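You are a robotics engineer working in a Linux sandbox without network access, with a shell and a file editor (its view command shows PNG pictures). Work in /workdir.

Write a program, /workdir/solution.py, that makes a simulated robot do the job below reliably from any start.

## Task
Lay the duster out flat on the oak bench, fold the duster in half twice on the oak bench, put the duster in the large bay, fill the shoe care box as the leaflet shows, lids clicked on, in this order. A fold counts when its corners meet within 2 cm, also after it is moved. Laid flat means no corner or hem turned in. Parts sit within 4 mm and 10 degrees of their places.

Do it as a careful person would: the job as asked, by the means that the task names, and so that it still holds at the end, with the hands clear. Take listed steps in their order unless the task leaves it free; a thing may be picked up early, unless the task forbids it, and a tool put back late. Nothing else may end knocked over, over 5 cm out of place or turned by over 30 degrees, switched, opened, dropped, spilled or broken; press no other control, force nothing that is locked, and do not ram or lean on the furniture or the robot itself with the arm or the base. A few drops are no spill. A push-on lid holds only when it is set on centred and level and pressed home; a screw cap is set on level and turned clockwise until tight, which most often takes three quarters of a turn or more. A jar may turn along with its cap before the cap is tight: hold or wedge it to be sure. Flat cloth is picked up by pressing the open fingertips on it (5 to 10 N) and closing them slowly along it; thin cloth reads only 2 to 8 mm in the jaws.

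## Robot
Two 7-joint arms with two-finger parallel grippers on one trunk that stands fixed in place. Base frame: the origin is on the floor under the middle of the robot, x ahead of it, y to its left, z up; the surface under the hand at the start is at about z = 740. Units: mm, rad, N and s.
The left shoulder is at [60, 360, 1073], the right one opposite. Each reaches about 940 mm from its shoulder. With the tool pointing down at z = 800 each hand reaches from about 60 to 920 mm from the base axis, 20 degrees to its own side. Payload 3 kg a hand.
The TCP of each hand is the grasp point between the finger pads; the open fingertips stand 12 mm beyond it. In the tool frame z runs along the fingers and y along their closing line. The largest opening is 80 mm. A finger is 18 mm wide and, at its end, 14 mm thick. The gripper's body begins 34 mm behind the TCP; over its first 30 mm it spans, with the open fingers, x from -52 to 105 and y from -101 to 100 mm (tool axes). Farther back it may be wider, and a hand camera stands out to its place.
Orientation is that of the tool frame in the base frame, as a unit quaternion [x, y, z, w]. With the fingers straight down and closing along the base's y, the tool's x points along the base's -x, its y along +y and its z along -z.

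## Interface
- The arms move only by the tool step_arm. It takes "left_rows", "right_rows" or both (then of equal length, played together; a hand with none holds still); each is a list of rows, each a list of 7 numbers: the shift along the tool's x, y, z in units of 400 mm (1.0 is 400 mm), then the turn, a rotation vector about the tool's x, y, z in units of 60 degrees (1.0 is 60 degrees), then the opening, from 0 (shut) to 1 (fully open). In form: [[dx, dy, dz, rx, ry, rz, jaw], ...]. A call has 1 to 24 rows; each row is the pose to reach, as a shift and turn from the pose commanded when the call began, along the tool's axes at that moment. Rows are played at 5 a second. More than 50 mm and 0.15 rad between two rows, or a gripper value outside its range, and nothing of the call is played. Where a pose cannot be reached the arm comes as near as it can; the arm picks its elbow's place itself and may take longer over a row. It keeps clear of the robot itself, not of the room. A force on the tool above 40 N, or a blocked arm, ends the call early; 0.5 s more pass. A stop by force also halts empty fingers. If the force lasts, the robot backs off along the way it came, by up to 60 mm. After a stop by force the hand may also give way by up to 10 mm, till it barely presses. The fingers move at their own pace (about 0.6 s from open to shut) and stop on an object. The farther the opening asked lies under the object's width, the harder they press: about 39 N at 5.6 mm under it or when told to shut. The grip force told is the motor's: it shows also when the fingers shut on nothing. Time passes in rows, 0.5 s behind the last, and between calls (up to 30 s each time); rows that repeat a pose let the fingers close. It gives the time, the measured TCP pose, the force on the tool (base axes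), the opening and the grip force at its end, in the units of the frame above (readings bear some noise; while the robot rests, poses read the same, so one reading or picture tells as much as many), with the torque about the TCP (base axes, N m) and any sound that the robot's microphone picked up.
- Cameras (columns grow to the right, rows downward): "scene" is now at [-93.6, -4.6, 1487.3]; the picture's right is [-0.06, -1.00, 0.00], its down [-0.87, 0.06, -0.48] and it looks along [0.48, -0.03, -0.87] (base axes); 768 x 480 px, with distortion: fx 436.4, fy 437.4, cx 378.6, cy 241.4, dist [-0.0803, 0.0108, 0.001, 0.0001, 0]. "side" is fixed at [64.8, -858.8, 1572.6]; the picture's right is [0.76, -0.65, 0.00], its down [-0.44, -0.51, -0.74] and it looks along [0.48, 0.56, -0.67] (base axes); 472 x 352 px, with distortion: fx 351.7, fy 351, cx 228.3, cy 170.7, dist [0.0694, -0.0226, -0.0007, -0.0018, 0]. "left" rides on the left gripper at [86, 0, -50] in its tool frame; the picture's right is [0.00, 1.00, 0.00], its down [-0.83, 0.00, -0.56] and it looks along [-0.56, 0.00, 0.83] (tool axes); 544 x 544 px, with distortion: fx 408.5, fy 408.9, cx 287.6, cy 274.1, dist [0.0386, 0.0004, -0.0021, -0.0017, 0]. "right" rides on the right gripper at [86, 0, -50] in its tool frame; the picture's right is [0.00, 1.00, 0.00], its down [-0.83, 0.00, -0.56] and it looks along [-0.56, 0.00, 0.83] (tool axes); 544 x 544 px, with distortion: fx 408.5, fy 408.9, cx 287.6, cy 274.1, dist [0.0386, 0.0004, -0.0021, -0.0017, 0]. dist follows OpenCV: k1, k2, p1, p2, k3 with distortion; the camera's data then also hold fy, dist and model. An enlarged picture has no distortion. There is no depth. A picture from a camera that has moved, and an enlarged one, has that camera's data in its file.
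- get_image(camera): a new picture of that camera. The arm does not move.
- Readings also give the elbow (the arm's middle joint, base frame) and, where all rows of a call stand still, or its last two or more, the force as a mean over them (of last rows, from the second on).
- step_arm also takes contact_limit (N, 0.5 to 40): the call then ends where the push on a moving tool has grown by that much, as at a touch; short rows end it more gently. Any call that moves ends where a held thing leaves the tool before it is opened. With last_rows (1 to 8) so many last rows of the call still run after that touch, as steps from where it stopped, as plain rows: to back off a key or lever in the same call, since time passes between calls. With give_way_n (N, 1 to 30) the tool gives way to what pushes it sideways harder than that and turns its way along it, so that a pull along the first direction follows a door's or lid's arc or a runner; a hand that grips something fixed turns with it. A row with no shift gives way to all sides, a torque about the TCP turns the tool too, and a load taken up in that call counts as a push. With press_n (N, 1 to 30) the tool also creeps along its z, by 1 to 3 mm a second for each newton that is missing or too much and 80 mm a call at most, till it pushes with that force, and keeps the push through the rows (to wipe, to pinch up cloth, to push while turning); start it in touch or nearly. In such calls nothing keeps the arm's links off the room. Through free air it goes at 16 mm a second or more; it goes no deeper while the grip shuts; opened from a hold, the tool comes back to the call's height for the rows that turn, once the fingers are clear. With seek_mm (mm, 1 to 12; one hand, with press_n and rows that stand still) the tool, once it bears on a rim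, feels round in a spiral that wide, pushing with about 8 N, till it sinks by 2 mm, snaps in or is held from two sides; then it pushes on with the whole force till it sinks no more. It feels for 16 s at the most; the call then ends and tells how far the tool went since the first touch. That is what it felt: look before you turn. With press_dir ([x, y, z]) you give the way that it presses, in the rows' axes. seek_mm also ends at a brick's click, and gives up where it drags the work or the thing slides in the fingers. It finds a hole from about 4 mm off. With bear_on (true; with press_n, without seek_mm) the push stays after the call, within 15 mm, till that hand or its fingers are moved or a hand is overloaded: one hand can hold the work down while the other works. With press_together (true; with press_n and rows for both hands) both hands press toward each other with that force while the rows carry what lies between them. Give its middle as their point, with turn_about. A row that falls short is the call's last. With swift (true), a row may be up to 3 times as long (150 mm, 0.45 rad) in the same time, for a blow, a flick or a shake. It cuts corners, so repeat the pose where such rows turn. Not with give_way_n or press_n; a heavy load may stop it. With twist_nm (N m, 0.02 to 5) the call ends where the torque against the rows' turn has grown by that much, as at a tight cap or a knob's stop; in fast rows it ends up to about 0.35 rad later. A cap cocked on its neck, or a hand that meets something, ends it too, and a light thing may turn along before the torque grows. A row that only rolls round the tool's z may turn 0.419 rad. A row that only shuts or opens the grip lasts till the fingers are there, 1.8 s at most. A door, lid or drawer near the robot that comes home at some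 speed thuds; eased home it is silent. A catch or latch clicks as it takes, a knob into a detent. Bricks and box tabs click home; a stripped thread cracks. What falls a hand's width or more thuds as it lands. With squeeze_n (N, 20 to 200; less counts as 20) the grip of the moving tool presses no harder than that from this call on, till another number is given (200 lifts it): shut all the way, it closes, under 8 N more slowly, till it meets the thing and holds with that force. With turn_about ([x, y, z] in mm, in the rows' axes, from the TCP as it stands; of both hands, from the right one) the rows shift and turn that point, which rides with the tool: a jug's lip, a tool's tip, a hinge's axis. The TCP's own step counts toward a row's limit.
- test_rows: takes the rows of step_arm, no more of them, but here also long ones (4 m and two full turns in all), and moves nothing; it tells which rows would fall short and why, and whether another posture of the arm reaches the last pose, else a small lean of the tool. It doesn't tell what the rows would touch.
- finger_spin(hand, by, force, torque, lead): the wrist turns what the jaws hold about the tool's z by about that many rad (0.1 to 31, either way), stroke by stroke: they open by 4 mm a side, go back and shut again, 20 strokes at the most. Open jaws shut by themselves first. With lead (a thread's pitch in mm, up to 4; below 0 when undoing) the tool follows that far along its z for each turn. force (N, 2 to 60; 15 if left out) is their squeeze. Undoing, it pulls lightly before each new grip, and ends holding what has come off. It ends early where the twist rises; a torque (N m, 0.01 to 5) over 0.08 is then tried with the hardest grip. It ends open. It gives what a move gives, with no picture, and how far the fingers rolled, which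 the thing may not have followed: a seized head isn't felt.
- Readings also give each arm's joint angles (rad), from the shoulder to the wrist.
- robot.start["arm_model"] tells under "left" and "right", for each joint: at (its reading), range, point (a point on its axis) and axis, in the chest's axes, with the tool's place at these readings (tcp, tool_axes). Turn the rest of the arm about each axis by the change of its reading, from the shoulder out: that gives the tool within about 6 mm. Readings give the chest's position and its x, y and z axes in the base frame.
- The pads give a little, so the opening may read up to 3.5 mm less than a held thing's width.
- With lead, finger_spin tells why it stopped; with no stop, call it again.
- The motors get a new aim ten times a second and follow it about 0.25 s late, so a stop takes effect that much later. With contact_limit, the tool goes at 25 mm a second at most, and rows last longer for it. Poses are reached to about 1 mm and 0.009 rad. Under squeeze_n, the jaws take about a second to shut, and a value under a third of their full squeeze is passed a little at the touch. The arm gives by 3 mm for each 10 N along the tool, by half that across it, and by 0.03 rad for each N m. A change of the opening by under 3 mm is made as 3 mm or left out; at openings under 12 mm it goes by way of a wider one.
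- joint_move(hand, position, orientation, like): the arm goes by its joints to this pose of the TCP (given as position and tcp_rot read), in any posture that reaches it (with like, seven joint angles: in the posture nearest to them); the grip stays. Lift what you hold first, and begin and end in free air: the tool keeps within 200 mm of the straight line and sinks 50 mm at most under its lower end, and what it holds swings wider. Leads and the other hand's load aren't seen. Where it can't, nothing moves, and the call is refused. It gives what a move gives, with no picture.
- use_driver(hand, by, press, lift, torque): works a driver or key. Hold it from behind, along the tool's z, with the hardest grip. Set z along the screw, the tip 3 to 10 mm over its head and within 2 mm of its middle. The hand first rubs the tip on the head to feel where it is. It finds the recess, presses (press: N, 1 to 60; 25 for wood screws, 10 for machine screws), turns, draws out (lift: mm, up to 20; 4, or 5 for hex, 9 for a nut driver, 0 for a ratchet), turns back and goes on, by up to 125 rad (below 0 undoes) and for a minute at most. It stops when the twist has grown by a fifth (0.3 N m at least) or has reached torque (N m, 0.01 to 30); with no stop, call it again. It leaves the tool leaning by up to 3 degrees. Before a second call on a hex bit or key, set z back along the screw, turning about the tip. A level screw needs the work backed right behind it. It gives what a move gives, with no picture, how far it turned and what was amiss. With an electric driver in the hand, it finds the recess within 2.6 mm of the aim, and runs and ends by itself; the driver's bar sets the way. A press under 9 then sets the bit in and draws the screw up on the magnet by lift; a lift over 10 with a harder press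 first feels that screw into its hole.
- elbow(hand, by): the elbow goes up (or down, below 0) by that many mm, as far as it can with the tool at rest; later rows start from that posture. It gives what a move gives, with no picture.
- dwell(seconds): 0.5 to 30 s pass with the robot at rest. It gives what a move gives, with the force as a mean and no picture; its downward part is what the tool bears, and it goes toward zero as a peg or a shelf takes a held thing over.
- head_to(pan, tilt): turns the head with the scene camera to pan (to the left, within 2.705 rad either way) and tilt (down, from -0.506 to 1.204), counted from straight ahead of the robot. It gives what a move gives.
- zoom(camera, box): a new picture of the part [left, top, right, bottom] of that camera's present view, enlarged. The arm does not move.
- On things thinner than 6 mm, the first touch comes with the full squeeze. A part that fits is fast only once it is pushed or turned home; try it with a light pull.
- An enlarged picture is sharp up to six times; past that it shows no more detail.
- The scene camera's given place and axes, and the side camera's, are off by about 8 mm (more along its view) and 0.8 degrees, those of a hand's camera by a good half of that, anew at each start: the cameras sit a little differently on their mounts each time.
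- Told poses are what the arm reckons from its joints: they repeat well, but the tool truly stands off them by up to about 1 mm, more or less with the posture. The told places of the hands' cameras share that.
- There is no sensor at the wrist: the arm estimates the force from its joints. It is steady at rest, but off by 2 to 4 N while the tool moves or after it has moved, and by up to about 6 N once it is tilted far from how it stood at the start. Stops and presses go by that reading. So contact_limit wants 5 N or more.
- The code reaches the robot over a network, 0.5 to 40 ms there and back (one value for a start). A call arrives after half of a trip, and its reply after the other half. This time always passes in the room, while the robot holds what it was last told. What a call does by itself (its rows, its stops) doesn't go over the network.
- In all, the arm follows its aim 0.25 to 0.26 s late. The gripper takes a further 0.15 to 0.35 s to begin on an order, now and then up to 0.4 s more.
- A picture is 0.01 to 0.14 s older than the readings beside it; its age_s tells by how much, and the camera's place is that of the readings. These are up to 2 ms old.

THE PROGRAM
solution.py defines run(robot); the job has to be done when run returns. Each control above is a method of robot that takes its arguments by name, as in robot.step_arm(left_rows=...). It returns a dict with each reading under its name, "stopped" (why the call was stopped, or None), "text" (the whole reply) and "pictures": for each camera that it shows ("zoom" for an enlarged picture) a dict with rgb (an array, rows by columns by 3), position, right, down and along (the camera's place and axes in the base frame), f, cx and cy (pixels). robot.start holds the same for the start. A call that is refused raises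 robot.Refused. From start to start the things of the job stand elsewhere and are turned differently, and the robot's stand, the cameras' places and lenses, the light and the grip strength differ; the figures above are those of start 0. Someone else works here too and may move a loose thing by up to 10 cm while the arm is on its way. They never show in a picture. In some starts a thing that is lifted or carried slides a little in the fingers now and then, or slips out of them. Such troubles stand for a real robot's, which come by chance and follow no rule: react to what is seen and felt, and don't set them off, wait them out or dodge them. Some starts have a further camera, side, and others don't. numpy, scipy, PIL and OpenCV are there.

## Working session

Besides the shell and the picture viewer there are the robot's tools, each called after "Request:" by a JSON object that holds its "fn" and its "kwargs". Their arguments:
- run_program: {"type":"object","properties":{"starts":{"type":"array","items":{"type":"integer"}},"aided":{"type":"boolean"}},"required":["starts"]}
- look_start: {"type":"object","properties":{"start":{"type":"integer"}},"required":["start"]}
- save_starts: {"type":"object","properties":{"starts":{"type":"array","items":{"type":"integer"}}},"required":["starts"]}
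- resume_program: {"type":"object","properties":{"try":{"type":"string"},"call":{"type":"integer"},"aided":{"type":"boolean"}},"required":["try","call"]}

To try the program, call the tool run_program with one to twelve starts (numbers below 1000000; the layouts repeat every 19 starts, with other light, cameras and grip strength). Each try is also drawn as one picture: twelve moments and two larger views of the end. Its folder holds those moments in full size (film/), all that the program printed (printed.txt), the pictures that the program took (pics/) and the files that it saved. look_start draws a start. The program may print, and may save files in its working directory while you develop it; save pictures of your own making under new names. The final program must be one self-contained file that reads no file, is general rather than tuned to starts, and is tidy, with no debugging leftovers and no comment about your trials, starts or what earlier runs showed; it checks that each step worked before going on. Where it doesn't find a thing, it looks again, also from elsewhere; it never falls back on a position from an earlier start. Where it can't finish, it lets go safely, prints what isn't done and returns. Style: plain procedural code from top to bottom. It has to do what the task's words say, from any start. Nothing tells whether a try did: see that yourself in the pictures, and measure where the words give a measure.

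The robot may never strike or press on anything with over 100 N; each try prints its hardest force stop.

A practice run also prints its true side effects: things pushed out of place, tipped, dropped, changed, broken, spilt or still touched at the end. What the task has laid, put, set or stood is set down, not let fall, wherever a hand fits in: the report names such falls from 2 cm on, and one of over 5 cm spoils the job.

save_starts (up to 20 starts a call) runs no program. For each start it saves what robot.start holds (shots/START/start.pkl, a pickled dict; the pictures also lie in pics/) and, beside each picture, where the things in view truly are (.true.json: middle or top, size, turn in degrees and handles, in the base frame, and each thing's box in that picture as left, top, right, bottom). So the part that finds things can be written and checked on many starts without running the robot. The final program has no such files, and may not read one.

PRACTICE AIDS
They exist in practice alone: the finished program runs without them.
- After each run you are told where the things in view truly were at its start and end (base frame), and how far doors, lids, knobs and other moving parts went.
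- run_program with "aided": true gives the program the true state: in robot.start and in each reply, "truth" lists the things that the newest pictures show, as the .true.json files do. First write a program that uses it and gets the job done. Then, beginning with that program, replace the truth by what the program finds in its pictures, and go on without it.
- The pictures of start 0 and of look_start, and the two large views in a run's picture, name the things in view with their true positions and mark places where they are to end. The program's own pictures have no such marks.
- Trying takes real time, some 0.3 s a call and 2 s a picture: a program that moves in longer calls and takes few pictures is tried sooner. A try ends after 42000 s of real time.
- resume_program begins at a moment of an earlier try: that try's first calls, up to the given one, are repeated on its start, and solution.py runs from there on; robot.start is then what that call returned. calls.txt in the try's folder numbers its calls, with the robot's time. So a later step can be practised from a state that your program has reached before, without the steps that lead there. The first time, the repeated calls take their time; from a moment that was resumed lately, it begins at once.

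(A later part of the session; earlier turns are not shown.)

```bash
cd /workdir && cat src/a_core.py && cat dev/y1.py && cat dev/hook.py
```

```text
"""Folds the duster, lays it in the shoe care box and fills the box as its leaflet shows.

Lengths are in mm in the robot's base frame, angles in degrees. A thing's pose is (x, y, z, yaw).
A hand's heading is the way it faces: its camera is behind, and its fingers close across that way.
"""
from types import SimpleNamespace

import cv2
import numpy as np
from scipy import ndimage
from scipy.optimize import least_squares
from scipy.spatial.transform import Rotation as Rot

BENCH = 740.0
HANDS = ('left', 'right')
SIDE = {'left': 1, 'right': -1}
SHOULDER = {'left': np.array([60.0, 360.0, 1073.0]), 'right': np.array([60.0, -360.0, 1073.0])}
DOWN = Rot.from_quat([0, 1, 0, 0])
UP = np.array([0.0, 0.0, 1.0])
COLOURS = ('black', 'brown', 'cream')

now = SimpleNamespace()  # the robot, its last readings and what has been found so far


class Stuck(Exception):
    """A step that could not be done."""


# ---------------------------------------------------------------- geometry

def unit(degrees):
    return np.array([np.cos(np.radians(degrees)), np.sin(np.radians(degrees)), 0.0])


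def bearing(v):
    return float(np.degrees(np.arctan2(v[1], v[0])))


def wrap(degrees, centre=0.0, span=360.0):
    return (degrees - centre + span / 2) % span - span / 2 + centre


def at(p, z):
    return np.array([p[0], p[1], z], float)


def apart(p, q):
    """Distance as seen from above."""
    return float(np.hypot(p[0] - q[0], p[1] - q[1]))


def facing(heading, pitch=0.0):
    """Tool pointing down; a positive pitch swings the fingers forward."""
    return Rot.from_euler('ZY', [heading, -pitch], degrees=True) * DOWN


def placed(points, poses, shift=1):
    """Points of a thing's own frame in the base frame, for one pose or many."""
    poses = np.asarray(poses, float)[..., None, :]
    c, s = np.cos(np.radians(poses[..., 3])), np.sin(np.radians(poses[..., 3]))
    x, y, z = np.atleast_2d(np.asarray(points, float)).T
    return np.stack([c * x - s * y, s * x + c * y, z + 0 * c], -1) + shift * poses[..., :3]


def grid(pose, reach, steps):
    axes = [c + np.arange(-round(r / s), round(r / s) + 1) * s for c, r, s in zip(pose, reach, steps)]
    return np.stack(np.meshgrid(*axes, indexing='ij'), -1)


# ---------------------------------------------------------------- moving

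def position(hand):
    return np.array(now.reading[hand + '_position'], float)


def rotation(hand):
    return Rot.from_quat(now.reading[hand + '_tcp_rot'])


def opening(hand):
    return now.reading[hand + '_opening']


def force(hand):
    return np.array(now.reading[hand + '_contact_force'], float)


def split(hand, turn):
    """A tool's rotation as its lean and its heading, the heading counted within the wrist's range."""
    turn = turn * DOWN.inv()
    x, y, z, w = turn.as_quat()
    heading = np.radians(wrap(np.degrees(2 * np.arctan2(z, w)), -50 * SIDE[hand]))
    return np.r_[(turn * Rot.from_rotvec(-heading * UP)).as_rotvec()[:2], heading]


def heading_of(hand):
    return float(np.degrees(split(hand, now.turn[hand])[2]))


def joined(v):
    return Rot.from_rotvec([v[0], v[1], 0]) * Rot.from_rotvec(v[2] * UP) * DOWN


def play(paths, **options):
    """Plays each hand's list of (position, rotation, opening); tells whether all of it was played."""
    for i in range(0, len(next(iter(paths.values()))), 24):
        rows = {}
        for hand, path in paths.items():
            back = now.turn[hand].inv()
            rows[hand + '_rows'] = [
                [*(back.apply(p - position(hand)) / 400).tolist(),
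                 *((back * turn).as_rotvec() / np.radians(60)).tolist(), float(np.clip(jaw / 80, 0, 1))]
                for p, turn, jaw in path[i:i + 24]]
        now.reading = now.robot.step_arm(**rows, **options)
        whole = not now.reading['stopped'] and 'out of reach' not in now.reading['text']
        for hand, path in paths.items():
            p, turn, now.jaw[hand] = path[i:i + 24][-1]
            astray = (rotation(hand).inv() * turn).magnitude() > (0.06 if 'press_n' in options else 0.02)
            now.turn[hand] = turn if whole and not astray else rotation(hand)
            if (astray or np.linalg.norm(position(hand) - p) > 6) and not options: note('  miss', hand, position(hand) - p, (rotation(hand).inv() * turn).magnitude())
        if not whole:
            return False
    return True


def go(ways, step=45.0, **options):
    """Takes hands together through waypoints (position, rotation, opening); None keeps what was before."""
    paths = {hand: [] for hand in ways}
    last = {hand: (position(hand), now.turn[hand], now.jaw[hand]) for hand in ways}
    for stage in zip(*ways.values()):
        goal = {hand: tuple(old if new is None else new for old, new in zip(last[hand], point))
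                for hand, point in zip(ways, stage)}
        begin, end = ({hand: np.r_[pose[hand][0], split(hand, pose[hand][1])] for hand in ways} for pose in (last, goal))
        rows = 1 + int(max(max(np.linalg.norm(d[:3]) / step, np.linalg.norm(d[3:]) / 0.14)
                           for d in (end[hand] - begin[hand] for hand in ways)))
        for hand in ways:
            paths[hand] += [(v[:3], joined(v[3:]), goal[hand][2]) for v in np.linspace(begin[hand], end[hand], rows + 1)[1:]]
        last = goal
    return play(paths, **options)


def together(*stages):
    """Stages, each with a waypoint for every hand, as the hands' ways."""
    return {hand: [stage[hand] for stage in stages] for hand in stages[0]}


def move(hand, p=None, turn=None, jaw=None, **options):
    return go({hand: [(p, turn, jaw)]}, **options)


def stay(hands, rows, jaw=None, **options):
    """Keeps hands where they are for some rows."""
    return play({hand: [(position(hand), now.turn[hand], now.jaw[hand] if jaw is None else jaw)] * rows
                 for hand in hands}, **options)


def rise(hands, by, jaw=None):
    return go({hand: [(position(hand) + by * UP, None, jaw)] for hand in hands})


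def untwist(hand, p=None, turn=None):
    """Takes an arm to a pose, or leaves its hand where it is, in the posture with the elbow on top."""
    p, turn = position(hand) if p is None else p, now.turn[hand] if turn is None else turn
    like = [0, 0, 0, 2.2, 0, 1, float(split(hand, turn)[2])]
    try:
        now.reading = now.robot.joint_move(hand=hand, position=np.asarray(p, float).tolist(),
                                           orientation=turn.as_quat().tolist(), like=like)
    except now.robot.Refused as refusal:
        note('refused', refusal)
        return False
    now.turn[hand] = turn if (rotation(hand).inv() * turn).magnitude() < 0.02 else rotation(hand)
    note('untwisted', hand, now.reading[hand + '_joint angles'])
    return True


def travel(ways, step=45.0):
    """A move through free air that has to arrive; an arm that falls short goes on alone."""
    if go(ways, step):
        return
    if now.reading['stopped'] and 'left the tool' not in now.reading['text']:
        raise Stuck('a hand ran into something')
    for hand, way in ways.items():
        p, turn, jaw = (next((point[i] for point in way[::-1] if point[i] is not None), None) for i in range(3))
        if not move(hand, p, turn, jaw) and not (untwist(hand) and move(hand, p, turn, jaw)):
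            raise Stuck('the %s hand does not get where it should' % hand)


def leaned(hand, p, turn):
    """The rotation, tipped as far as the arm needs it to reach a place far from its shoulder."""
    way = at(np.subtract(p, SHOULDER[hand]), 0)
    out = np.arcsin(np.clip((np.linalg.norm(way) - 784) / 200, 0, 0.5))
    return Rot.from_rotvec(np.cross(way, UP) / np.linalg.norm(way) * out) * turn


def park(*hands):
    """Lifts hands and draws them aside, out of the head camera's view of the bench."""
    travel({hand: [(at(position(hand), max(position(hand)[2], BENCH + 150)), None, None),
                   ([520, 380 * SIDE[hand], BENCH + 340], facing(0), None)] for hand in hands})
    for hand in hands:
        if abs(now.reading[hand + '_joint angles'][2]) > 0.6:
            untwist(hand)
STARTS = [304, 305, 306, 307, 308, 309, 310, 311, 313, 315, 316, 319]
def main(robot):
    try:
        _begin(robot); get_bearings()
        stow_duster(fold_middle(turn_strip(fold_forward(spread_duster()))))
    except Stuck as e: note('PRINT Stopped', e)


import os, re, sys, time, json, pickle, traceback
_log = open('log.txt', 'w')
_t0 = time.time()
NAME = {'tin': 'polish tin', 'lid': 'polish lid', 'brush': 'shining brush', 'dauber': 'polish dauber', 'fallen dauber': 'polish dauber'}
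def _fmt(x):
    if isinstance(x, np.ndarray): x = x.tolist()
    if isinstance(x, (float, np.floating)): return ('%.2f' if abs(x) < 1 else '%.1f') % x
    if isinstance(x, (list, tuple)): return '[' + ','.join(_fmt(v) for v in x) + ']'
    return str(x)
def note(*a):
    _log.write('%d|%.0f ' % (_dev.calls, _dev.time) + ' '.join(_fmt(x) for x in a) + '\n'); _log.flush()
_dev = SimpleNamespace(calls=0, time=0, truth=[], pics=0)
def startno():
    m = re.search(r'start(\d+)', os.getcwd())
    return int(m.group(1)) if m else int(os.environ.get('MOCK', 0))
def true_things(name): return [x for x in _dev.truth if x['name'] == NAME.get(name, name)]
def truth(kind, near):
    t = true_things(kind)
    if not t: return ''
    t = min(t, key=lambda x: apart(x['centre'], near))
    return 'true-est ' + _fmt([t['centre'][0] - near[0], t['centre'][1] - near[1], t['foot_top_z'][1] - near[2]]) + ' tilt %s' % t['tilt']
def truth_box(pose, found):
    t = true_things('shoe care box')
    if not t: return ''
    p = placed(from_box(pose[:3]), [*t[0]['centre'][:2], BENCH, wrap(t[0]['yaw'] + 90, now.box[3], 180)])[0]
    return 'true-est ' + _fmt((p - found[:3])[:2])
class _Wrap:
    def __init__(s, robot): s._r = robot; s.start = robot.start; s.Refused = robot.Refused
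    def __getattr__(s, name):
        def call(**kw):
            r = getattr(s._r, name)(**kw); _dev.calls += 1; _dev.time = r.get('time', _dev.time)
            if r.get('pictures'):
                _dev.pics += 1
                t = r.get('truth'); _dev.truth = (t['things'] if isinstance(t, dict) else t) or []
            elif name != 'test_rows':
                extra = [l for l in r['text'].split('\n') if l and not l.startswith(('left_', 'right_', 'time', 'chest', 'head', 'left joints', 'right joints', 'stops so far')) and 'as much as was asked' not in l]
                if extra: note('  TEXT', ' / '.join(e[:230] for e in extra))
            return r
        return call
def note_save():
    pickle.dump({k: v for k, v in vars(now).items() if k not in ('robot', 'reading')}, open('state_%03d.pkl' % _dev.calls, 'wb'))
def _load(robot, f):
    vars(now).update(pickle.load(open('/workdir/runs/' + f, 'rb'))); now.robot, now.reading = robot, robot.start
def _begin(robot):
    now.robot, now.reading, now.stowed, now.sideways = robot, robot.start, [], []
    now.turn = {hand: rotation(hand) for hand in HANDS}; now.jaw = {hand: 80 for hand in HANDS}
    now.mount = {camera: np.zeros(6) for camera in ('left', 'right', 'scene')}
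def note_keep(name, pic):
    d = {k: v for k, v in pic.items() if isinstance(k, str)}; d['truth'] = _dev.truth
    pickle.dump(d, open('my_%03d%s.pkl' % (_dev.calls, name), 'wb'))
def note_corner(tag, p):
    d = true_things('duster')
    if not d: return note('corner', tag, p)
    c = np.array(d[0]['own_corners']); near = [i for i in range(4) if apart(c[i], p) < 40]
    note('corner', tag, p, 'true-est', ['c%d' % i + _fmt((c[i] - p).round().astype(int)) for i in near])
def _layers(d):
    c = np.array(d[0]['own_corners'], float)
    return c[[1, 2, 3, 0]] if _dev.side < 0 else c[[2, 1, 0, 3]]   # top, bottom, second, third
def _cloth():
    d = true_things('duster')
    if not d: return ''
    c = np.array(d[0]['own_corners']); pairs = [(i, j) for i in range(4) for j in range(i)]
    far = max(np.linalg.norm(c[i] - c[j]) for i, j in pairs); flat = max(apart(c[i], c[j]) for i, j in pairs); l = _layers(d)
    m = [1, -_dev.side, 1]
    if far < 80: return 'SPREAD %.0f/%.0f' % (far, flat) + _fmt((placed(l[:3] - l[3], [0, 0, 0, -_dev.yaw]) * m).round().astype(int)) + ' z%d' % l[3][2]
    if d[0]['lies_open'] < 0.6 and apart(c[0], c[1]) < 70: return 'FOLD1 L' + _fmt(placed(c[1] - c[0], [0, 0, 0, -_dev.yaw])[0].round().astype(int)) + ' R' + _fmt(placed(c[2] - c[3], [0, 0, 0, -_dev.yaw])[0].round().astype(int)) + _fmt(c[[0, 3], 2].astype(int))
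    return 'OPEN %s ' % d[0]['lies_open'] + _fmt(c.astype(int))
_dev.yaw = 0; _dev.side = 1
def note_sheet(s):
    if s is not None: _dev.yaw = s.yaw
    note(_cloth(), s and (s.sides.round().astype(int), round(s.stray), round(s.yaw)))
def note_cloth(tag):
    note_keep('d', close_up(now.duster, 240)); note(tag, _cloth())
def note_hand(hand, tag):
    note_keep(hand[0], picture(hand)); d = true_things('duster')
    if d:
        c = np.array(d[0]['own_corners']); p = at(position(hand), BENCH)
        c = _layers(d); note(tag, ['TB23'[i] + _fmt(((c[i] - p) * [-1, 1, 1]).round().astype(int)) for i in (0, 3, 2, 1) if apart(c[i], p) < 185])
def note_drop(hand, name, way):
    if (hand, *name) in _dev.drop:
        _dev.drop.remove((hand, *name)); p = at(position(hand), way[0][0][2]); share = 0.45 + 0.1 * (variant() % 5)
        a, b = p + (way[0][0] - p) * share, p + (way[0][0] - p) * (share + 0.2)
        go({hand: [(p, None, None), (a, None, None), (b, None, 40)]}, step=25); note('DROP', hand, name); way[:] = [(b, now.turn[hand], None)]
def note_aim(name, offset):
    if not _dev.truth: return
    note_keep('a', picture('right')); t, b = true_things(name[0]), true_things('shoe care box')
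    if not t or not b: return
    t = min(t, key=lambda x: np.linalg.norm(np.array(x['centre']) - position('right')))
    g = placed(from_box(home(name)[:3]), [*b[0]['centre'][:2], BENCH, wrap(b[0]['yaw'] + 90, now.box[3], 180)])[0]
    top = position('right') + rotation('right').apply(offset)
    note('AIM', name[0], placed([t['centre'][0] - g[0], t['centre'][1] - g[1], t['foot_top_z'][1] - top[2]], [0, 0, 0, -heading_of('right')])[0], 'tilt', t['tilt'], 'side', np.median(now.sideways or [0]))
_dev.drop = []
def variant(): return STARTS.index(startno()) if startno() in globals().get('STARTS', []) else 0
_run = globals().get('run')
def print(*a): note('PRINT', *a)
def run(robot):
    try: (globals().get('main') or _run)(_Wrap(robot))
    except Exception:
        note(traceback.format_exc())
    note('END real', time.time() - _t0)
```

```bash
cd /workdir && cat src/e_parts.py src/f_run.py src/d_outline.py
```

```text
# ---------------------------------------------------------------- handling the parts

def obstacles(but):
    """Points on the leaflet's face, on the rims of the tray and the box, and on the tops of all parts but one."""
    points = [now.tray, placed(BOX_RIM[:, :3], now.box)]
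    points += [stroke((z / 2, -212, z), (z / 2, 212, z), 60)[:, :3] + now.leaflet for z in range(10, 200, 15)]
    for name, pose in [*now.parts.items(), *((name, home(name)) for name in now.stowed)]:
        if name != but:
            rim = frame(-60, 60, -19, 19, 0, 20) if name[0] == 'brush' else ring(PARTS[name[0]].width / 2 + 0.5, 0)
            points.append(placed(rim[:, :3], pose))
    return np.vstack(points)


def clearance(p, turn, jaw, points):
    """How far the fingers and the gripper's body stay from points on the tops of things."""
    x, y, z = turn.inv().apply(points - p).T
    blocks = ((-9, 9, jaw / 2, jaw / 2 + 14, 12), (-11, 11, jaw / 2, jaw / 2 + 22, -10), (-52, 105, 0, 101, -34))
    return min(np.max([x0 - x, x - x1, y0 - abs(y), abs(y) - y1, z - z1], axis=0).min() for x0, x1, y0, y1, z1 in blocks)


def grip_point(kind, pose, shift):
    return pose[:3] + shift * unit(pose[3]) + (12 - PARTS[kind].depth) * UP


def free_grip(hand, name, pose, pitches=(0,)):
    """A heading, a pitch and a shift along the part with which a hand has room to hold a part at this pose."""
    kind, points = name[0], obstacles(name)
    least = float(np.degrees(np.arcsin(np.clip((apart(pose, SHOULDER[hand]) - 765) / 200, 0, 0.55))))
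    best = bearing(pose[:3] - SHOULDER[hand]) if least > 0 else 25.0 * (hand == 'right')
    if PARTS[kind].period:
        shifts = (0, -10, 10, -20, 20) if kind == 'brush' else (0,)
        best, options = 50, [(wrap(pose[3] + turn), 0, shift) for turn in (0, 180) for shift in shifts]
    else:
        options = [(best + turn, pitch, 0) for pitch in np.maximum(pitches, least)
                   for turn in range(-75, 76, 5) if abs(turn) <= 35 or pitch < 5]

    def merit(option):
        room = clearance(grip_point(kind, pose, option[2]), facing(*option[:2]), PARTS[kind].jaw, points)
        return min(room, 12) + 0.1 * min(room, 25) - 0.01 * abs(option[0] - best) - 0.1 * (option[1] + abs(option[2]))

    note('grip', hand, name, max(options, key=merit), merit(max(options, key=merit)))
    return max(options, key=merit)


def part_seen(pic, kind, pose, reach, least, rise=0):
    """A part's pose in a hand camera's picture, or None if it is not near the guess."""
    pose = np.r_[pose[:3], bearing(pose[:3] - pic['at']) if kind == 'dauber' else pose[3]]
    found, score = fit(pic, PARTS[kind].edges, pose, (reach, reach, rise, min(6, PARTS[kind].period)))
    note('seen', kind, reach, rise, 'score', score, 'moved', found - pose, truth(kind, found))
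    if score < least + 0.05 or np.abs(found - pose)[:3].max() > 6 or kind[0] == 'f': note_keep('q', dict(pic, guess=pose, kind=kind))
    return found if score > least else None


def place_seen(pic, pose):
    """Where a hand camera's picture shows a place in the box, or None if the box is not where it was."""
    edges = box_edges()
    edges = edges[in_view(pic, placed(edges[:, :3], now.box), 10)] - [*from_box(pose[:3])[:2], 0, 0, 0, 0]
    if len(edges) < 20:
        return None
    found, score = fit(pic, edges, [*pose[:2], BENCH, now.box[3]], (5, 5, 0, 2))
    note('place', len(edges), 'score', score, 'moved', found - [*pose[:2], BENCH, now.box[3]], truth_box(pose, found))
    if score < 0.3: note_keep('b', dict(pic, box=now.box))
    return np.r_[found[:2], pose[2], pose[3] + found[3] - now.box[3]] if score > 0.22 else None


def holds(hand, kind):
    return now.jaw[hand] == 0 and abs(opening(hand) - PARTS[kind].width) < 3.5


def let_go(hand, jaw):
    stay([hand], 3, jaw)
    go({hand: [(position(hand) + 25 * UP, None, None), (position(hand) + 85 * UP, None, None)]}, step=30)


def relay():
    """The place on the bench where one hand stands a part for the other."""
    return at([min(600, now.leaflet[0] - 140), work_place()[1]], BENCH)


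def pick(hand, name, heading, pitch, shift):
    """Grips a part and gives the middle of its top in the tool's frame; None if the part was not there."""
    kind, pose = name[0], now.parts[name]
    part = PARTS[kind]
    p = grip_point(kind, pose, shift)
    travel({hand: [(at(position(hand), max(position(hand)[2], BENCH + 170)), None, None),
                   (at(p, BENCH + 200), facing(heading, pitch), part.jaw)]})
    travel({hand: [(p + 85 * UP, None, None)]})
    pose = part_seen(picture(hand), kind, pose, 10, 0.3 if kind == 'fallen dauber' else 0.4)
    if pose is None:
        return None
    p = grip_point(kind, pose, shift)
    turn = facing(wrap(pose[3], heading, 180) if part.period else heading, pitch)
    if (move(hand, p + (part.depth + 6) * UP, turn, step=25) and part_seen(picture(hand), kind, pose, 4, 0.22) is not None
            and move(hand, p, contact_limit=8)):
        stay([hand], 3, 0, squeeze_n=60)
        note('gripped', opening(hand), position(hand) - p)
        if holds(hand, kind):
            return rotation(hand).inv().apply(pose[:3] - position(hand))
    let_go(hand, part.jaw)
    return None


def bring(hand, name, offset, places, turn):
    """Carries a part low over the bench by way of these places; tells whether it is still held."""
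    part, yaw = PARTS[name[0]], now.parts[name][3] - heading_of(hand)
    way = [(at(p, BENCH + part.carried) - turn.apply(offset), turn, None) for p in places]
    note_drop(hand, name, way)
    go({hand: [(at(position(hand), way[0][0][2]), None, None)] + way}, step=35)
    if holds(hand, name[0]) and np.linalg.norm(position(hand) - way[-1][0]) > 10:
        travel({hand: [way[-1]]})
    top = position(hand) + rotation(hand).apply(offset)
    now.parts[name] = np.r_[at(top, BENCH + floor_at(top) + part.height), yaw + heading_of(hand)]
    if not holds(hand, name[0]): note('LOST', name, top, opening(hand))
    return holds(hand, name[0])


def put_down(hand, p, jaw):
    """Lowers a hand to p, or till its part bears on the bench, and takes it away empty."""
    move(hand, p + 14 * UP)
    move(hand, p - 1.5 * UP, step=2.5, contact_limit=6)
    note('set down', position(hand) - p, force(hand), opening(hand))
    let_go(hand, jaw)
    park(hand)


def set_down(hand, name, offset, turn):
    """Sets a held part on the bench where both hands reach it; tells whether that worked."""
    part = PARTS[name[0]]
    if not holds(hand, name[0]) or not bring(hand, name, offset, [relay()], turn):
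        stay([hand], 1, part.jaw)
        return False
    put_down(hand, now.parts[name][:3] - rotation(hand).apply(offset), part.width + 16)
    return True


def nearer_hand(name):
    return 'left' if now.parts[name][1] > relay()[1] + 120 else 'right'


def stand_up(colour):
    """Lays a fallen dauber with its stem to the right, grips it aslant and stands it up; tells whether that worked."""
    name = ('fallen dauber', colour)
    hand = nearer_hand(name)
    offset = pick(hand, name, *free_grip(hand, name, now.parts[name]))
    if offset is None or not set_down(hand, name, offset, facing(heading_of(hand) + 90 - now.parts[name][3])):
        return False
    if pick('right', name, now.parts[name][3], -40, 0) is None:
        return False
    p = at(position('right'), BENCH + 76)
    travel({'right': [(p, None, None), (p + 30 * UP, facing(heading_of('right'), 45), None)]})
    if not holds('right', 'dauber'):
        stay(['right'], 1, 42)
        return False
    put_down('right', p, 42)
    del now.parts[name]
    now.parts['dauber', colour] = np.r_[at(p, BENCH + PARTS['dauber'].height), 0]
    return True


def lowered(p):
    """Lowers the right hand to p as far as it goes freely, and gives the height that is left."""
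    move('right', at(p, position('right')[2]))
    move('right', p - 1.5 * UP, step=3, contact_limit=7)
    note('lowered', position('right') - p, force('right'))
    return position('right')[2] - p[2]


def pushed_home(kind, p):
    """Takes the right hand with a part to p, feeling for the recess or pressing a lid on; tells whether it sits."""
    gap = lowered(p)
    if kind == 'lid':
        if 'snap' not in now.reading['text'] and gap < 8:
            stay(['right'], 6, press_n=30)
        if 'snap' not in now.reading['text'] and gap < 8:
            move('right', position('right') - 4 * UP, step=1)
        note('pressed', position('right') - p, force('right'))
        return 'snap' in now.reading['text']
    for shift in (2.5, -2.5, 5, -5) if kind == 'brush' else ():
        if gap > 3:
            rise(['right'], 5)
            gap = lowered(p + shift * unit(heading_of('right')))
    if gap > 3 and kind != 'brush':
        stay(['right'], 3, press_n=9, seek_mm=4, press_dir=rotation('right').inv().apply(-UP).tolist())
        note('sought', position('right') - p, force('right'))
        gap = position('right')[2] - p[2]
        gap = lowered(at(position('right'), p[2])) if gap > 1 else gap
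    return gap < 3


def seat(name, offset, heading, pitch):
    """Puts the part that the right hand has gripped in its place in the box; tells whether it sits there."""
    kind, goal = name[0], home(name)
    before = goal[:3] - 60 * unit(now.box[3])

    # The hand stops a little beyond the place, so that its camera sees both the part and the place.
    if not bring('right', name, offset, [before, goal[:3] + 35 * (pitch < 15) * unit(heading)], facing(heading, pitch)):
        return False
    pic = picture('right')
    goal = place_seen(pic, goal)

    # A round part is centred between the fingers, so where it shows there tells how far the camera errs sideways.
    if kind in ('tin', 'lid'):
        held = part_seen(pic, kind, np.r_[position('right') + rotation('right').apply(offset), 0], 4, 0.4, 3)
        now.sideways += [] if held is None else [rotation('right').inv().apply(held[:3] - position('right'))[1]]
    if goal is not None:
        turn = facing(goal[3] if kind == 'brush' else heading, pitch)
        p = goal[:3] - turn.apply([offset[0], np.median(now.sideways or [0]), offset[2]])
        move('right', at(p, position('right')[2]), turn)
        note_aim(name, offset)
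        if pushed_home(kind, p):
            let_go('right', PARTS[kind].width + (5 if kind in ('tin', 'lid') else 10))
            now.parts[name] = goal
            return part_seen(picture('right'), kind, goal, 4, 0.28) is not None
    if holds('right', kind):
        bring('right', name, offset, [before], now.turn['right'])
    return False


def pass_on(hand, name):
    """Takes a part from where it stands to the relay, or with the right hand into the box; tells whether that worked."""
    heading, pitch = now.box[3] + (90 if name[0] == 'brush' else 36), 0
    if hand == 'right' and name[0] == 'dauber':
        heading, pitch, _ = free_grip(hand, name, home(name), (0, 10, 20, 30))
    grip = free_grip(hand, name, now.parts[name], [pitch])
    offset = pick(hand, name, *grip)
    if offset is None:
        return False
    if hand == 'left' or grip[1] != pitch:
        return set_down(hand, name, offset, now.turn[hand])
    if not seat(name, offset, heading, pitch):
        set_down(hand, name, offset, now.turn[hand])
        return False
    del now.parts[name]
    now.stowed.append(name)
    park(hand)
    return True


def fill(name):
    """Gets a part into the box: the left hand brings it over from the tray, the right one takes it on."""
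    for _ in range(12):
        if name in now.parts and nearer_hand(name) == 'right':
            find_box()
        if not (pass_on(nearer_hand(name), name) if name in now.parts else stand_up(name[1])):
            look_around()
        if name in now.stowed:
            return
    raise Stuck('the %s %s does not go into its place' % name[::-1])


def out_of_place():
    """The parts that do not show in their places in the box."""
    find_box()
    missing = list(now.stowed)
    for pic in views(now.box, 200):
        note_keep('e', pic); note('final', [(name, round(fit(pic, PARTS[name[0]].edges, home(name), (3, 3, 0, 2))[1], 2)) for name in missing])
        missing = [name for name in missing if ('lid', name[1]) not in now.stowed or name[0] != 'tin']
        missing = [name for name in missing if part_seen(pic, name[0], home(name), 3, 0.25) is None]
        if not missing:
            break
    return missing


# ---------------------------------------------------------------- the job

def get_bearings():
    for pan, tilt in ((0.0, 0.9), (0.08, 0.85), (-0.08, 0.95)):
        now.mount = {camera: np.zeros(6) for camera in (*HANDS, 'scene')}
        try:
            return survey(pan, tilt)
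        except Stuck as trouble:
            note('survey', trouble)
            last = trouble
    raise last


def stand_clear():
    """Lowers what a hand still holds till it bears on something, lets go and takes the hands away."""
    for hand in HANDS:
        if now.jaw[hand] == 0 and opening(hand) > 0.6:
            move(hand, at(position(hand), BENCH + 25), step=5, contact_limit=6)
        stay([hand], 3, min(80, opening(hand) + 16))
    for hand in HANDS:
        move(hand, at(position(hand), max(position(hand)[2], BENCH + 200)))
        move(hand, [520, 380 * SIDE[hand], BENCH + 340], facing(0))


def run(robot):
    now.robot, now.reading, now.stowed, now.sideways = robot, robot.start, [], []
    now.turn, now.jaw = {hand: rotation(hand) for hand in HANDS}, {hand: opening(hand) for hand in HANDS}
    names = [(kind, colour) for kind in ('tin', 'lid') for colour in COLOURS]
    names += [('brush', 'brown'), ('dauber', 'cream'), ('dauber', 'black')]
    left_to_do = ['laying the duster flat', 'folding it', 'putting it in the bay'] + ['the %s %s' % name[::-1] for name in names]
    try:
        get_bearings()
        note('edge', now.edge, now.leaflet, work_place(), 'VARIANT', variant()); note_save()
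        flat = spread_duster()
        left_to_do.pop(0); note_save()
        packet = fold_middle(turn_strip(fold_forward(flat)))
        left_to_do.pop(0); note_save()
        stow_duster(packet)
        left_to_do.pop(0); note_save()
        for name in names:
            note('=====', name)
            fill(name)
            left_to_do.pop(0); note_save()
        left_to_do += ['the %s %s' % name[::-1] for name in out_of_place()]
        left_to_do += [] if duster_in_bay() else ['putting the duster in the bay']
    except (Stuck, robot.Refused) as trouble:
        print('Stopped:', trouble)
    stand_clear()
    print('Not done: ' + ', '.join(left_to_do) if left_to_do else 'All done.')


# ---------------------------------------------------------------- seeing the duster

DUSTER = 294.0  # the length of its hems


def orange(pic, points):
    """Above zero where a point has the duster's colour: pinker than oak in its sheen, deeper in its folds."""
    bright, red, yellow = np.moveaxis(tones_at(pic, points), -1, 0)
    sheen = red - 0.2 * yellow + 0.25 * bright - 0.045
    deep = (red + 0.4 * yellow + 0.38 * np.maximum(bright, -1.0) - 0.25) / 3
    overexposed = np.where(bright + red + pic['oak'][:2].sum() > 5.53, (yellow - 0.1) / 2, -1)
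    return np.where(in_view(pic, points), np.clip(np.max([sheen, deep, overexposed], axis=0), -0.06, 0.3), -0.06)


def behind_box(pic, points):
    rim_high = points + (pic['at'] - points) * (BENCH + 36 - points[..., 2:]) / (pic['at'][2] - points[..., 2:])
    return np.any([(np.abs(from_box(p))[..., :2] < [163, 108]).all(-1) for p in (points, rim_high)], axis=0)


def cloth_mask(pic, points, strict):
    """Where the duster shows. Strictly, a sharp edge has to part it from wood that is tinted by its light."""
    score = orange(pic, points)
    mask = ndimage.gaussian_filter(np.minimum(score, 0.06), 0.8) > 0
    if not strict or mask.sum() < 2500:
        return mask
    score = ndimage.gaussian_filter(score, 1.0)
    sure = ndimage.binary_erosion(score > 0.35 * np.percentile(score[mask], 70), iterations=2)
    seeds = np.where(sure, 2, ndimage.binary_erosion(score < -0.01, border_value=1)).astype(np.int32)
    colours = cv2.GaussianBlur(tones_at(pic, points), (0, 0), 0.7) * [50, 260, 120] + [128, 60, 80]
    return cv2.watershed(np.clip(colours, 0, 255).astype(np.uint8), seeds) == 2


def outline(pic, centre, reach, z=2.0, strict=False, beside_box=True):
    """The duster's outline as it shows on a level plane: a point for each mm, anticlockwise; else None."""
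    points = plane(centre[0] - reach, centre[0] + reach, centre[1] - reach, centre[1] + reach, BENCH + z, 1)
    disc = cv2.getStructuringElement(cv2.MORPH_ELLIPSE, (7, 7))
    mask = cloth_mask(pic, points, strict)
    mask[[0, -1]] = mask[:, [0, -1]] = False
    if beside_box:
        mask &= ~behind_box(pic, points)
    mask = ndimage.binary_fill_holes(cv2.morphologyEx(mask.astype(np.uint8), cv2.MORPH_CLOSE, disc)).astype(np.uint8)
    core = largest_patch(cv2.morphologyEx(mask, cv2.MORPH_OPEN, disc, iterations=3)).astype(np.uint8)
    if core.sum() < 2500:
        return None
    mask &= cv2.dilate(core, disc, iterations=5)
    rim = max(cv2.findContours(mask, cv2.RETR_EXTERNAL, cv2.CHAIN_APPROX_NONE)[0], key=len)[:, 0]
    rim = ndimage.gaussian_filter1d(points[rim[:, 1], rim[:, 0]], 1.0, axis=0, mode='wrap')
    along = np.r_[0, np.cumsum(np.linalg.norm(np.diff(rim, axis=0), axis=1))]
    return np.stack([np.interp(np.arange(along[-1]), along, v) for v in rim.T], 1)


def line_through(points):
    """A point and the direction of the straight line that most of the points follow, in their order."""
    dx, dy, x, y = cv2.fitLine(points[:, :2].astype(np.float32), cv2.DIST_L1, 0, 0.01, 0.001)[:, 0]
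    way = np.array([dx, dy, 0.0])
    return np.array([x, y, points[0, 2]], float), way * np.sign(way @ (points[-1] - points[0]))


def crossing(a, b):
    (p, u), (q, v) = a, b
    return p + u * np.cross(q - p, v)[2] / np.cross(u, v)[2]


def hem(rim, p, way, begin, end, within=20):
    """The line that an outline follows near a stretch of the line from p along a bearing; else None."""
    along, across = (rim - p) @ unit(way), (rim - p) @ unit(way + 90)
    aligned_with = np.abs((np.roll(rim, -3, 0) - np.roll(rim, 3, 0)) @ unit(way)) > 4.5
    near = np.flatnonzero((along > begin) & (along < end) & (np.abs(across) < within) & aligned_with)
    return line_through(rim[near[np.argsort(along[near])]]) if len(near) > 0.45 * (end - begin) else None


def corner_seen(hand, p, ways, begin=10, end=70):
    """Where two hems cross in a hand's picture that should leave p along these bearings; else None."""
    pic = picture(hand)
    note_keep(hand[0], pic)
    rim = outline(pic, p, 130, strict=True)
    if rim is None:
        return None
    rim = rim[in_view(pic, rim, 6)]
    close = rim[np.linalg.norm((rim - p)[:, :2], axis=1) < 60]
    if not len(close):
        return None
    p = close[(close @ (unit(ways[0]) + unit(ways[1]))).argmin()]
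    lines = [hem(rim, p, way, begin, end, 24) for way in ways]
    if any(line is None for line in lines):
        return None
    p = crossing(*((line[0], unit(way)) for line, way in zip(lines, ways)))
    note_corner(hand, p)
    return p if in_view(pic, p, 14) else None


def tips(rim):
    """An outline's points that may be corners, with the bearings of their hems and how far from square they are."""
    ahead, behind = np.roll(rim, -14, 0) - rim, rim - np.roll(rim, 14, 0)
    bend = np.degrees(np.arctan2(np.cross(behind, ahead)[:, 2], (behind * ahead).sum(1)))
    found = []
    for i in np.flatnonzero((bend > 50) & (bend == ndimage.maximum_filter1d(bend, 25, mode='wrap'))):
        sides = [np.take(rim, i + way * np.arange(4, 26), 0, mode='wrap') for way in (1, -1)]
        lines = [line_through(side) for side in sides]
        angle = wrap(bearing(lines[1][1]) - bearing(lines[0][1]), 180)
        if 35 < angle < 135 and apart(crossing(*lines), rim[i]) < 7:
            crooked = sum(np.abs(np.cross(side - p, way)[:, 2]).mean() for side, (p, way) in zip(sides, lines))
            found.append(SimpleNamespace(
                at=crossing(*lines), hems=[bearing(way) for _, way in lines], inward=bearing(lines[0][1]) + angle / 2,
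                flaw=abs(angle - 90) / 15 + 2 * crooked + apart(crossing(*lines), rim[i]) / 2))
    return found


def sheet(rim, yaw=0.0):
    """An outline as four straight sides, anticlockwise from the near right corner for one who faces along yaw.

    Gives the corners, the sides' lengths and how far the outline strays from them; None if it has no such sides.
    """
    middle, size, turn = cv2.minAreaRect(rim[:, :2].astype(np.float32))
    yaw = wrap(turn, yaw, 90)
    size = np.array(size[::-1] if round((yaw - turn) / 90) % 2 else size)
    rough = placed(np.c_[size / 2 * [[-1, -1], [1, -1], [1, 1], [-1, 1]], np.zeros(4)], [*middle, rim[0, 2], yaw])
    lines = [hem(rim, rough[i], yaw + 90 * i, 0.12 * size[i % 2], 0.88 * size[i % 2]) for i in range(4)]
    if any(line is None for line in lines):
        return None
    corners = np.array([crossing(lines[i - 1], lines[i]) for i in range(4)])
    inside = np.min([np.cross(way, rim - p)[:, 2] for p, way in lines], axis=0)
    return SimpleNamespace(
        corners=corners, middle=corners.mean(0), stray=float(np.abs(inside).max()),
        sides=np.array([apart(corners[i], corners[i - 3]) for i in range(4)]),
        yaw=yaw + np.mean([wrap(bearing(way) - yaw - 90 * i) for i, (_, way) in enumerate(lines)]))


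def look_at_duster(z=2.0):
    """A picture and the duster's outline in it, looked for where it was last and then all round."""
    for pic, reach in zip(views(now.duster, 240), (240, 330, 330)):
        rim = outline(pic, now.duster, reach, z)
        note_keep('s', pic)
        if rim is not None and np.abs(rim - now.duster)[:, :2].max() < reach - 4:
            now.duster = (rim.min(0) + rim.max(0)) / 2
            return pic, rim
    raise Stuck('the duster is not in sight')


def folded_as(length, width, z, yaw=0.0):
    """The duster's four sides if it lies on the bench as a rectangle of about this size and height; else None."""
    look_at_bench()
    pic, rim = look_at_duster(z)
    for rim in (rim, outline(pic, now.duster, 240, z, strict=True)):
        shape = None if rim is None else sheet(rim, yaw)
        note_sheet(shape)
        if shape and np.abs(shape.sides - [length, width] * 2).max() < 3 + 4 * z and shape.stray < 5 + 2.5 * z:
            return shape
    return None


def duster_in_bay():
    """Whether the duster shows as a small square within the bay's walls."""
    bay = placed(BAY, now.box)[0]
    for pic in views(bay, 240):
        rim = outline(pic, bay, 220, 16, strict=True, beside_box=False)
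        note_keep('s', pic)
        if rim is not None:
            rim = from_box(rim) - BAY
            note('bay', _cloth(), rim.min(0)[:2], rim.max(0)[:2])
            if (np.abs(rim[:, :2]) < [102, 108]).all() and np.ptp(rim[:, :2], axis=0).min() > 115:
                return True
    return False
```

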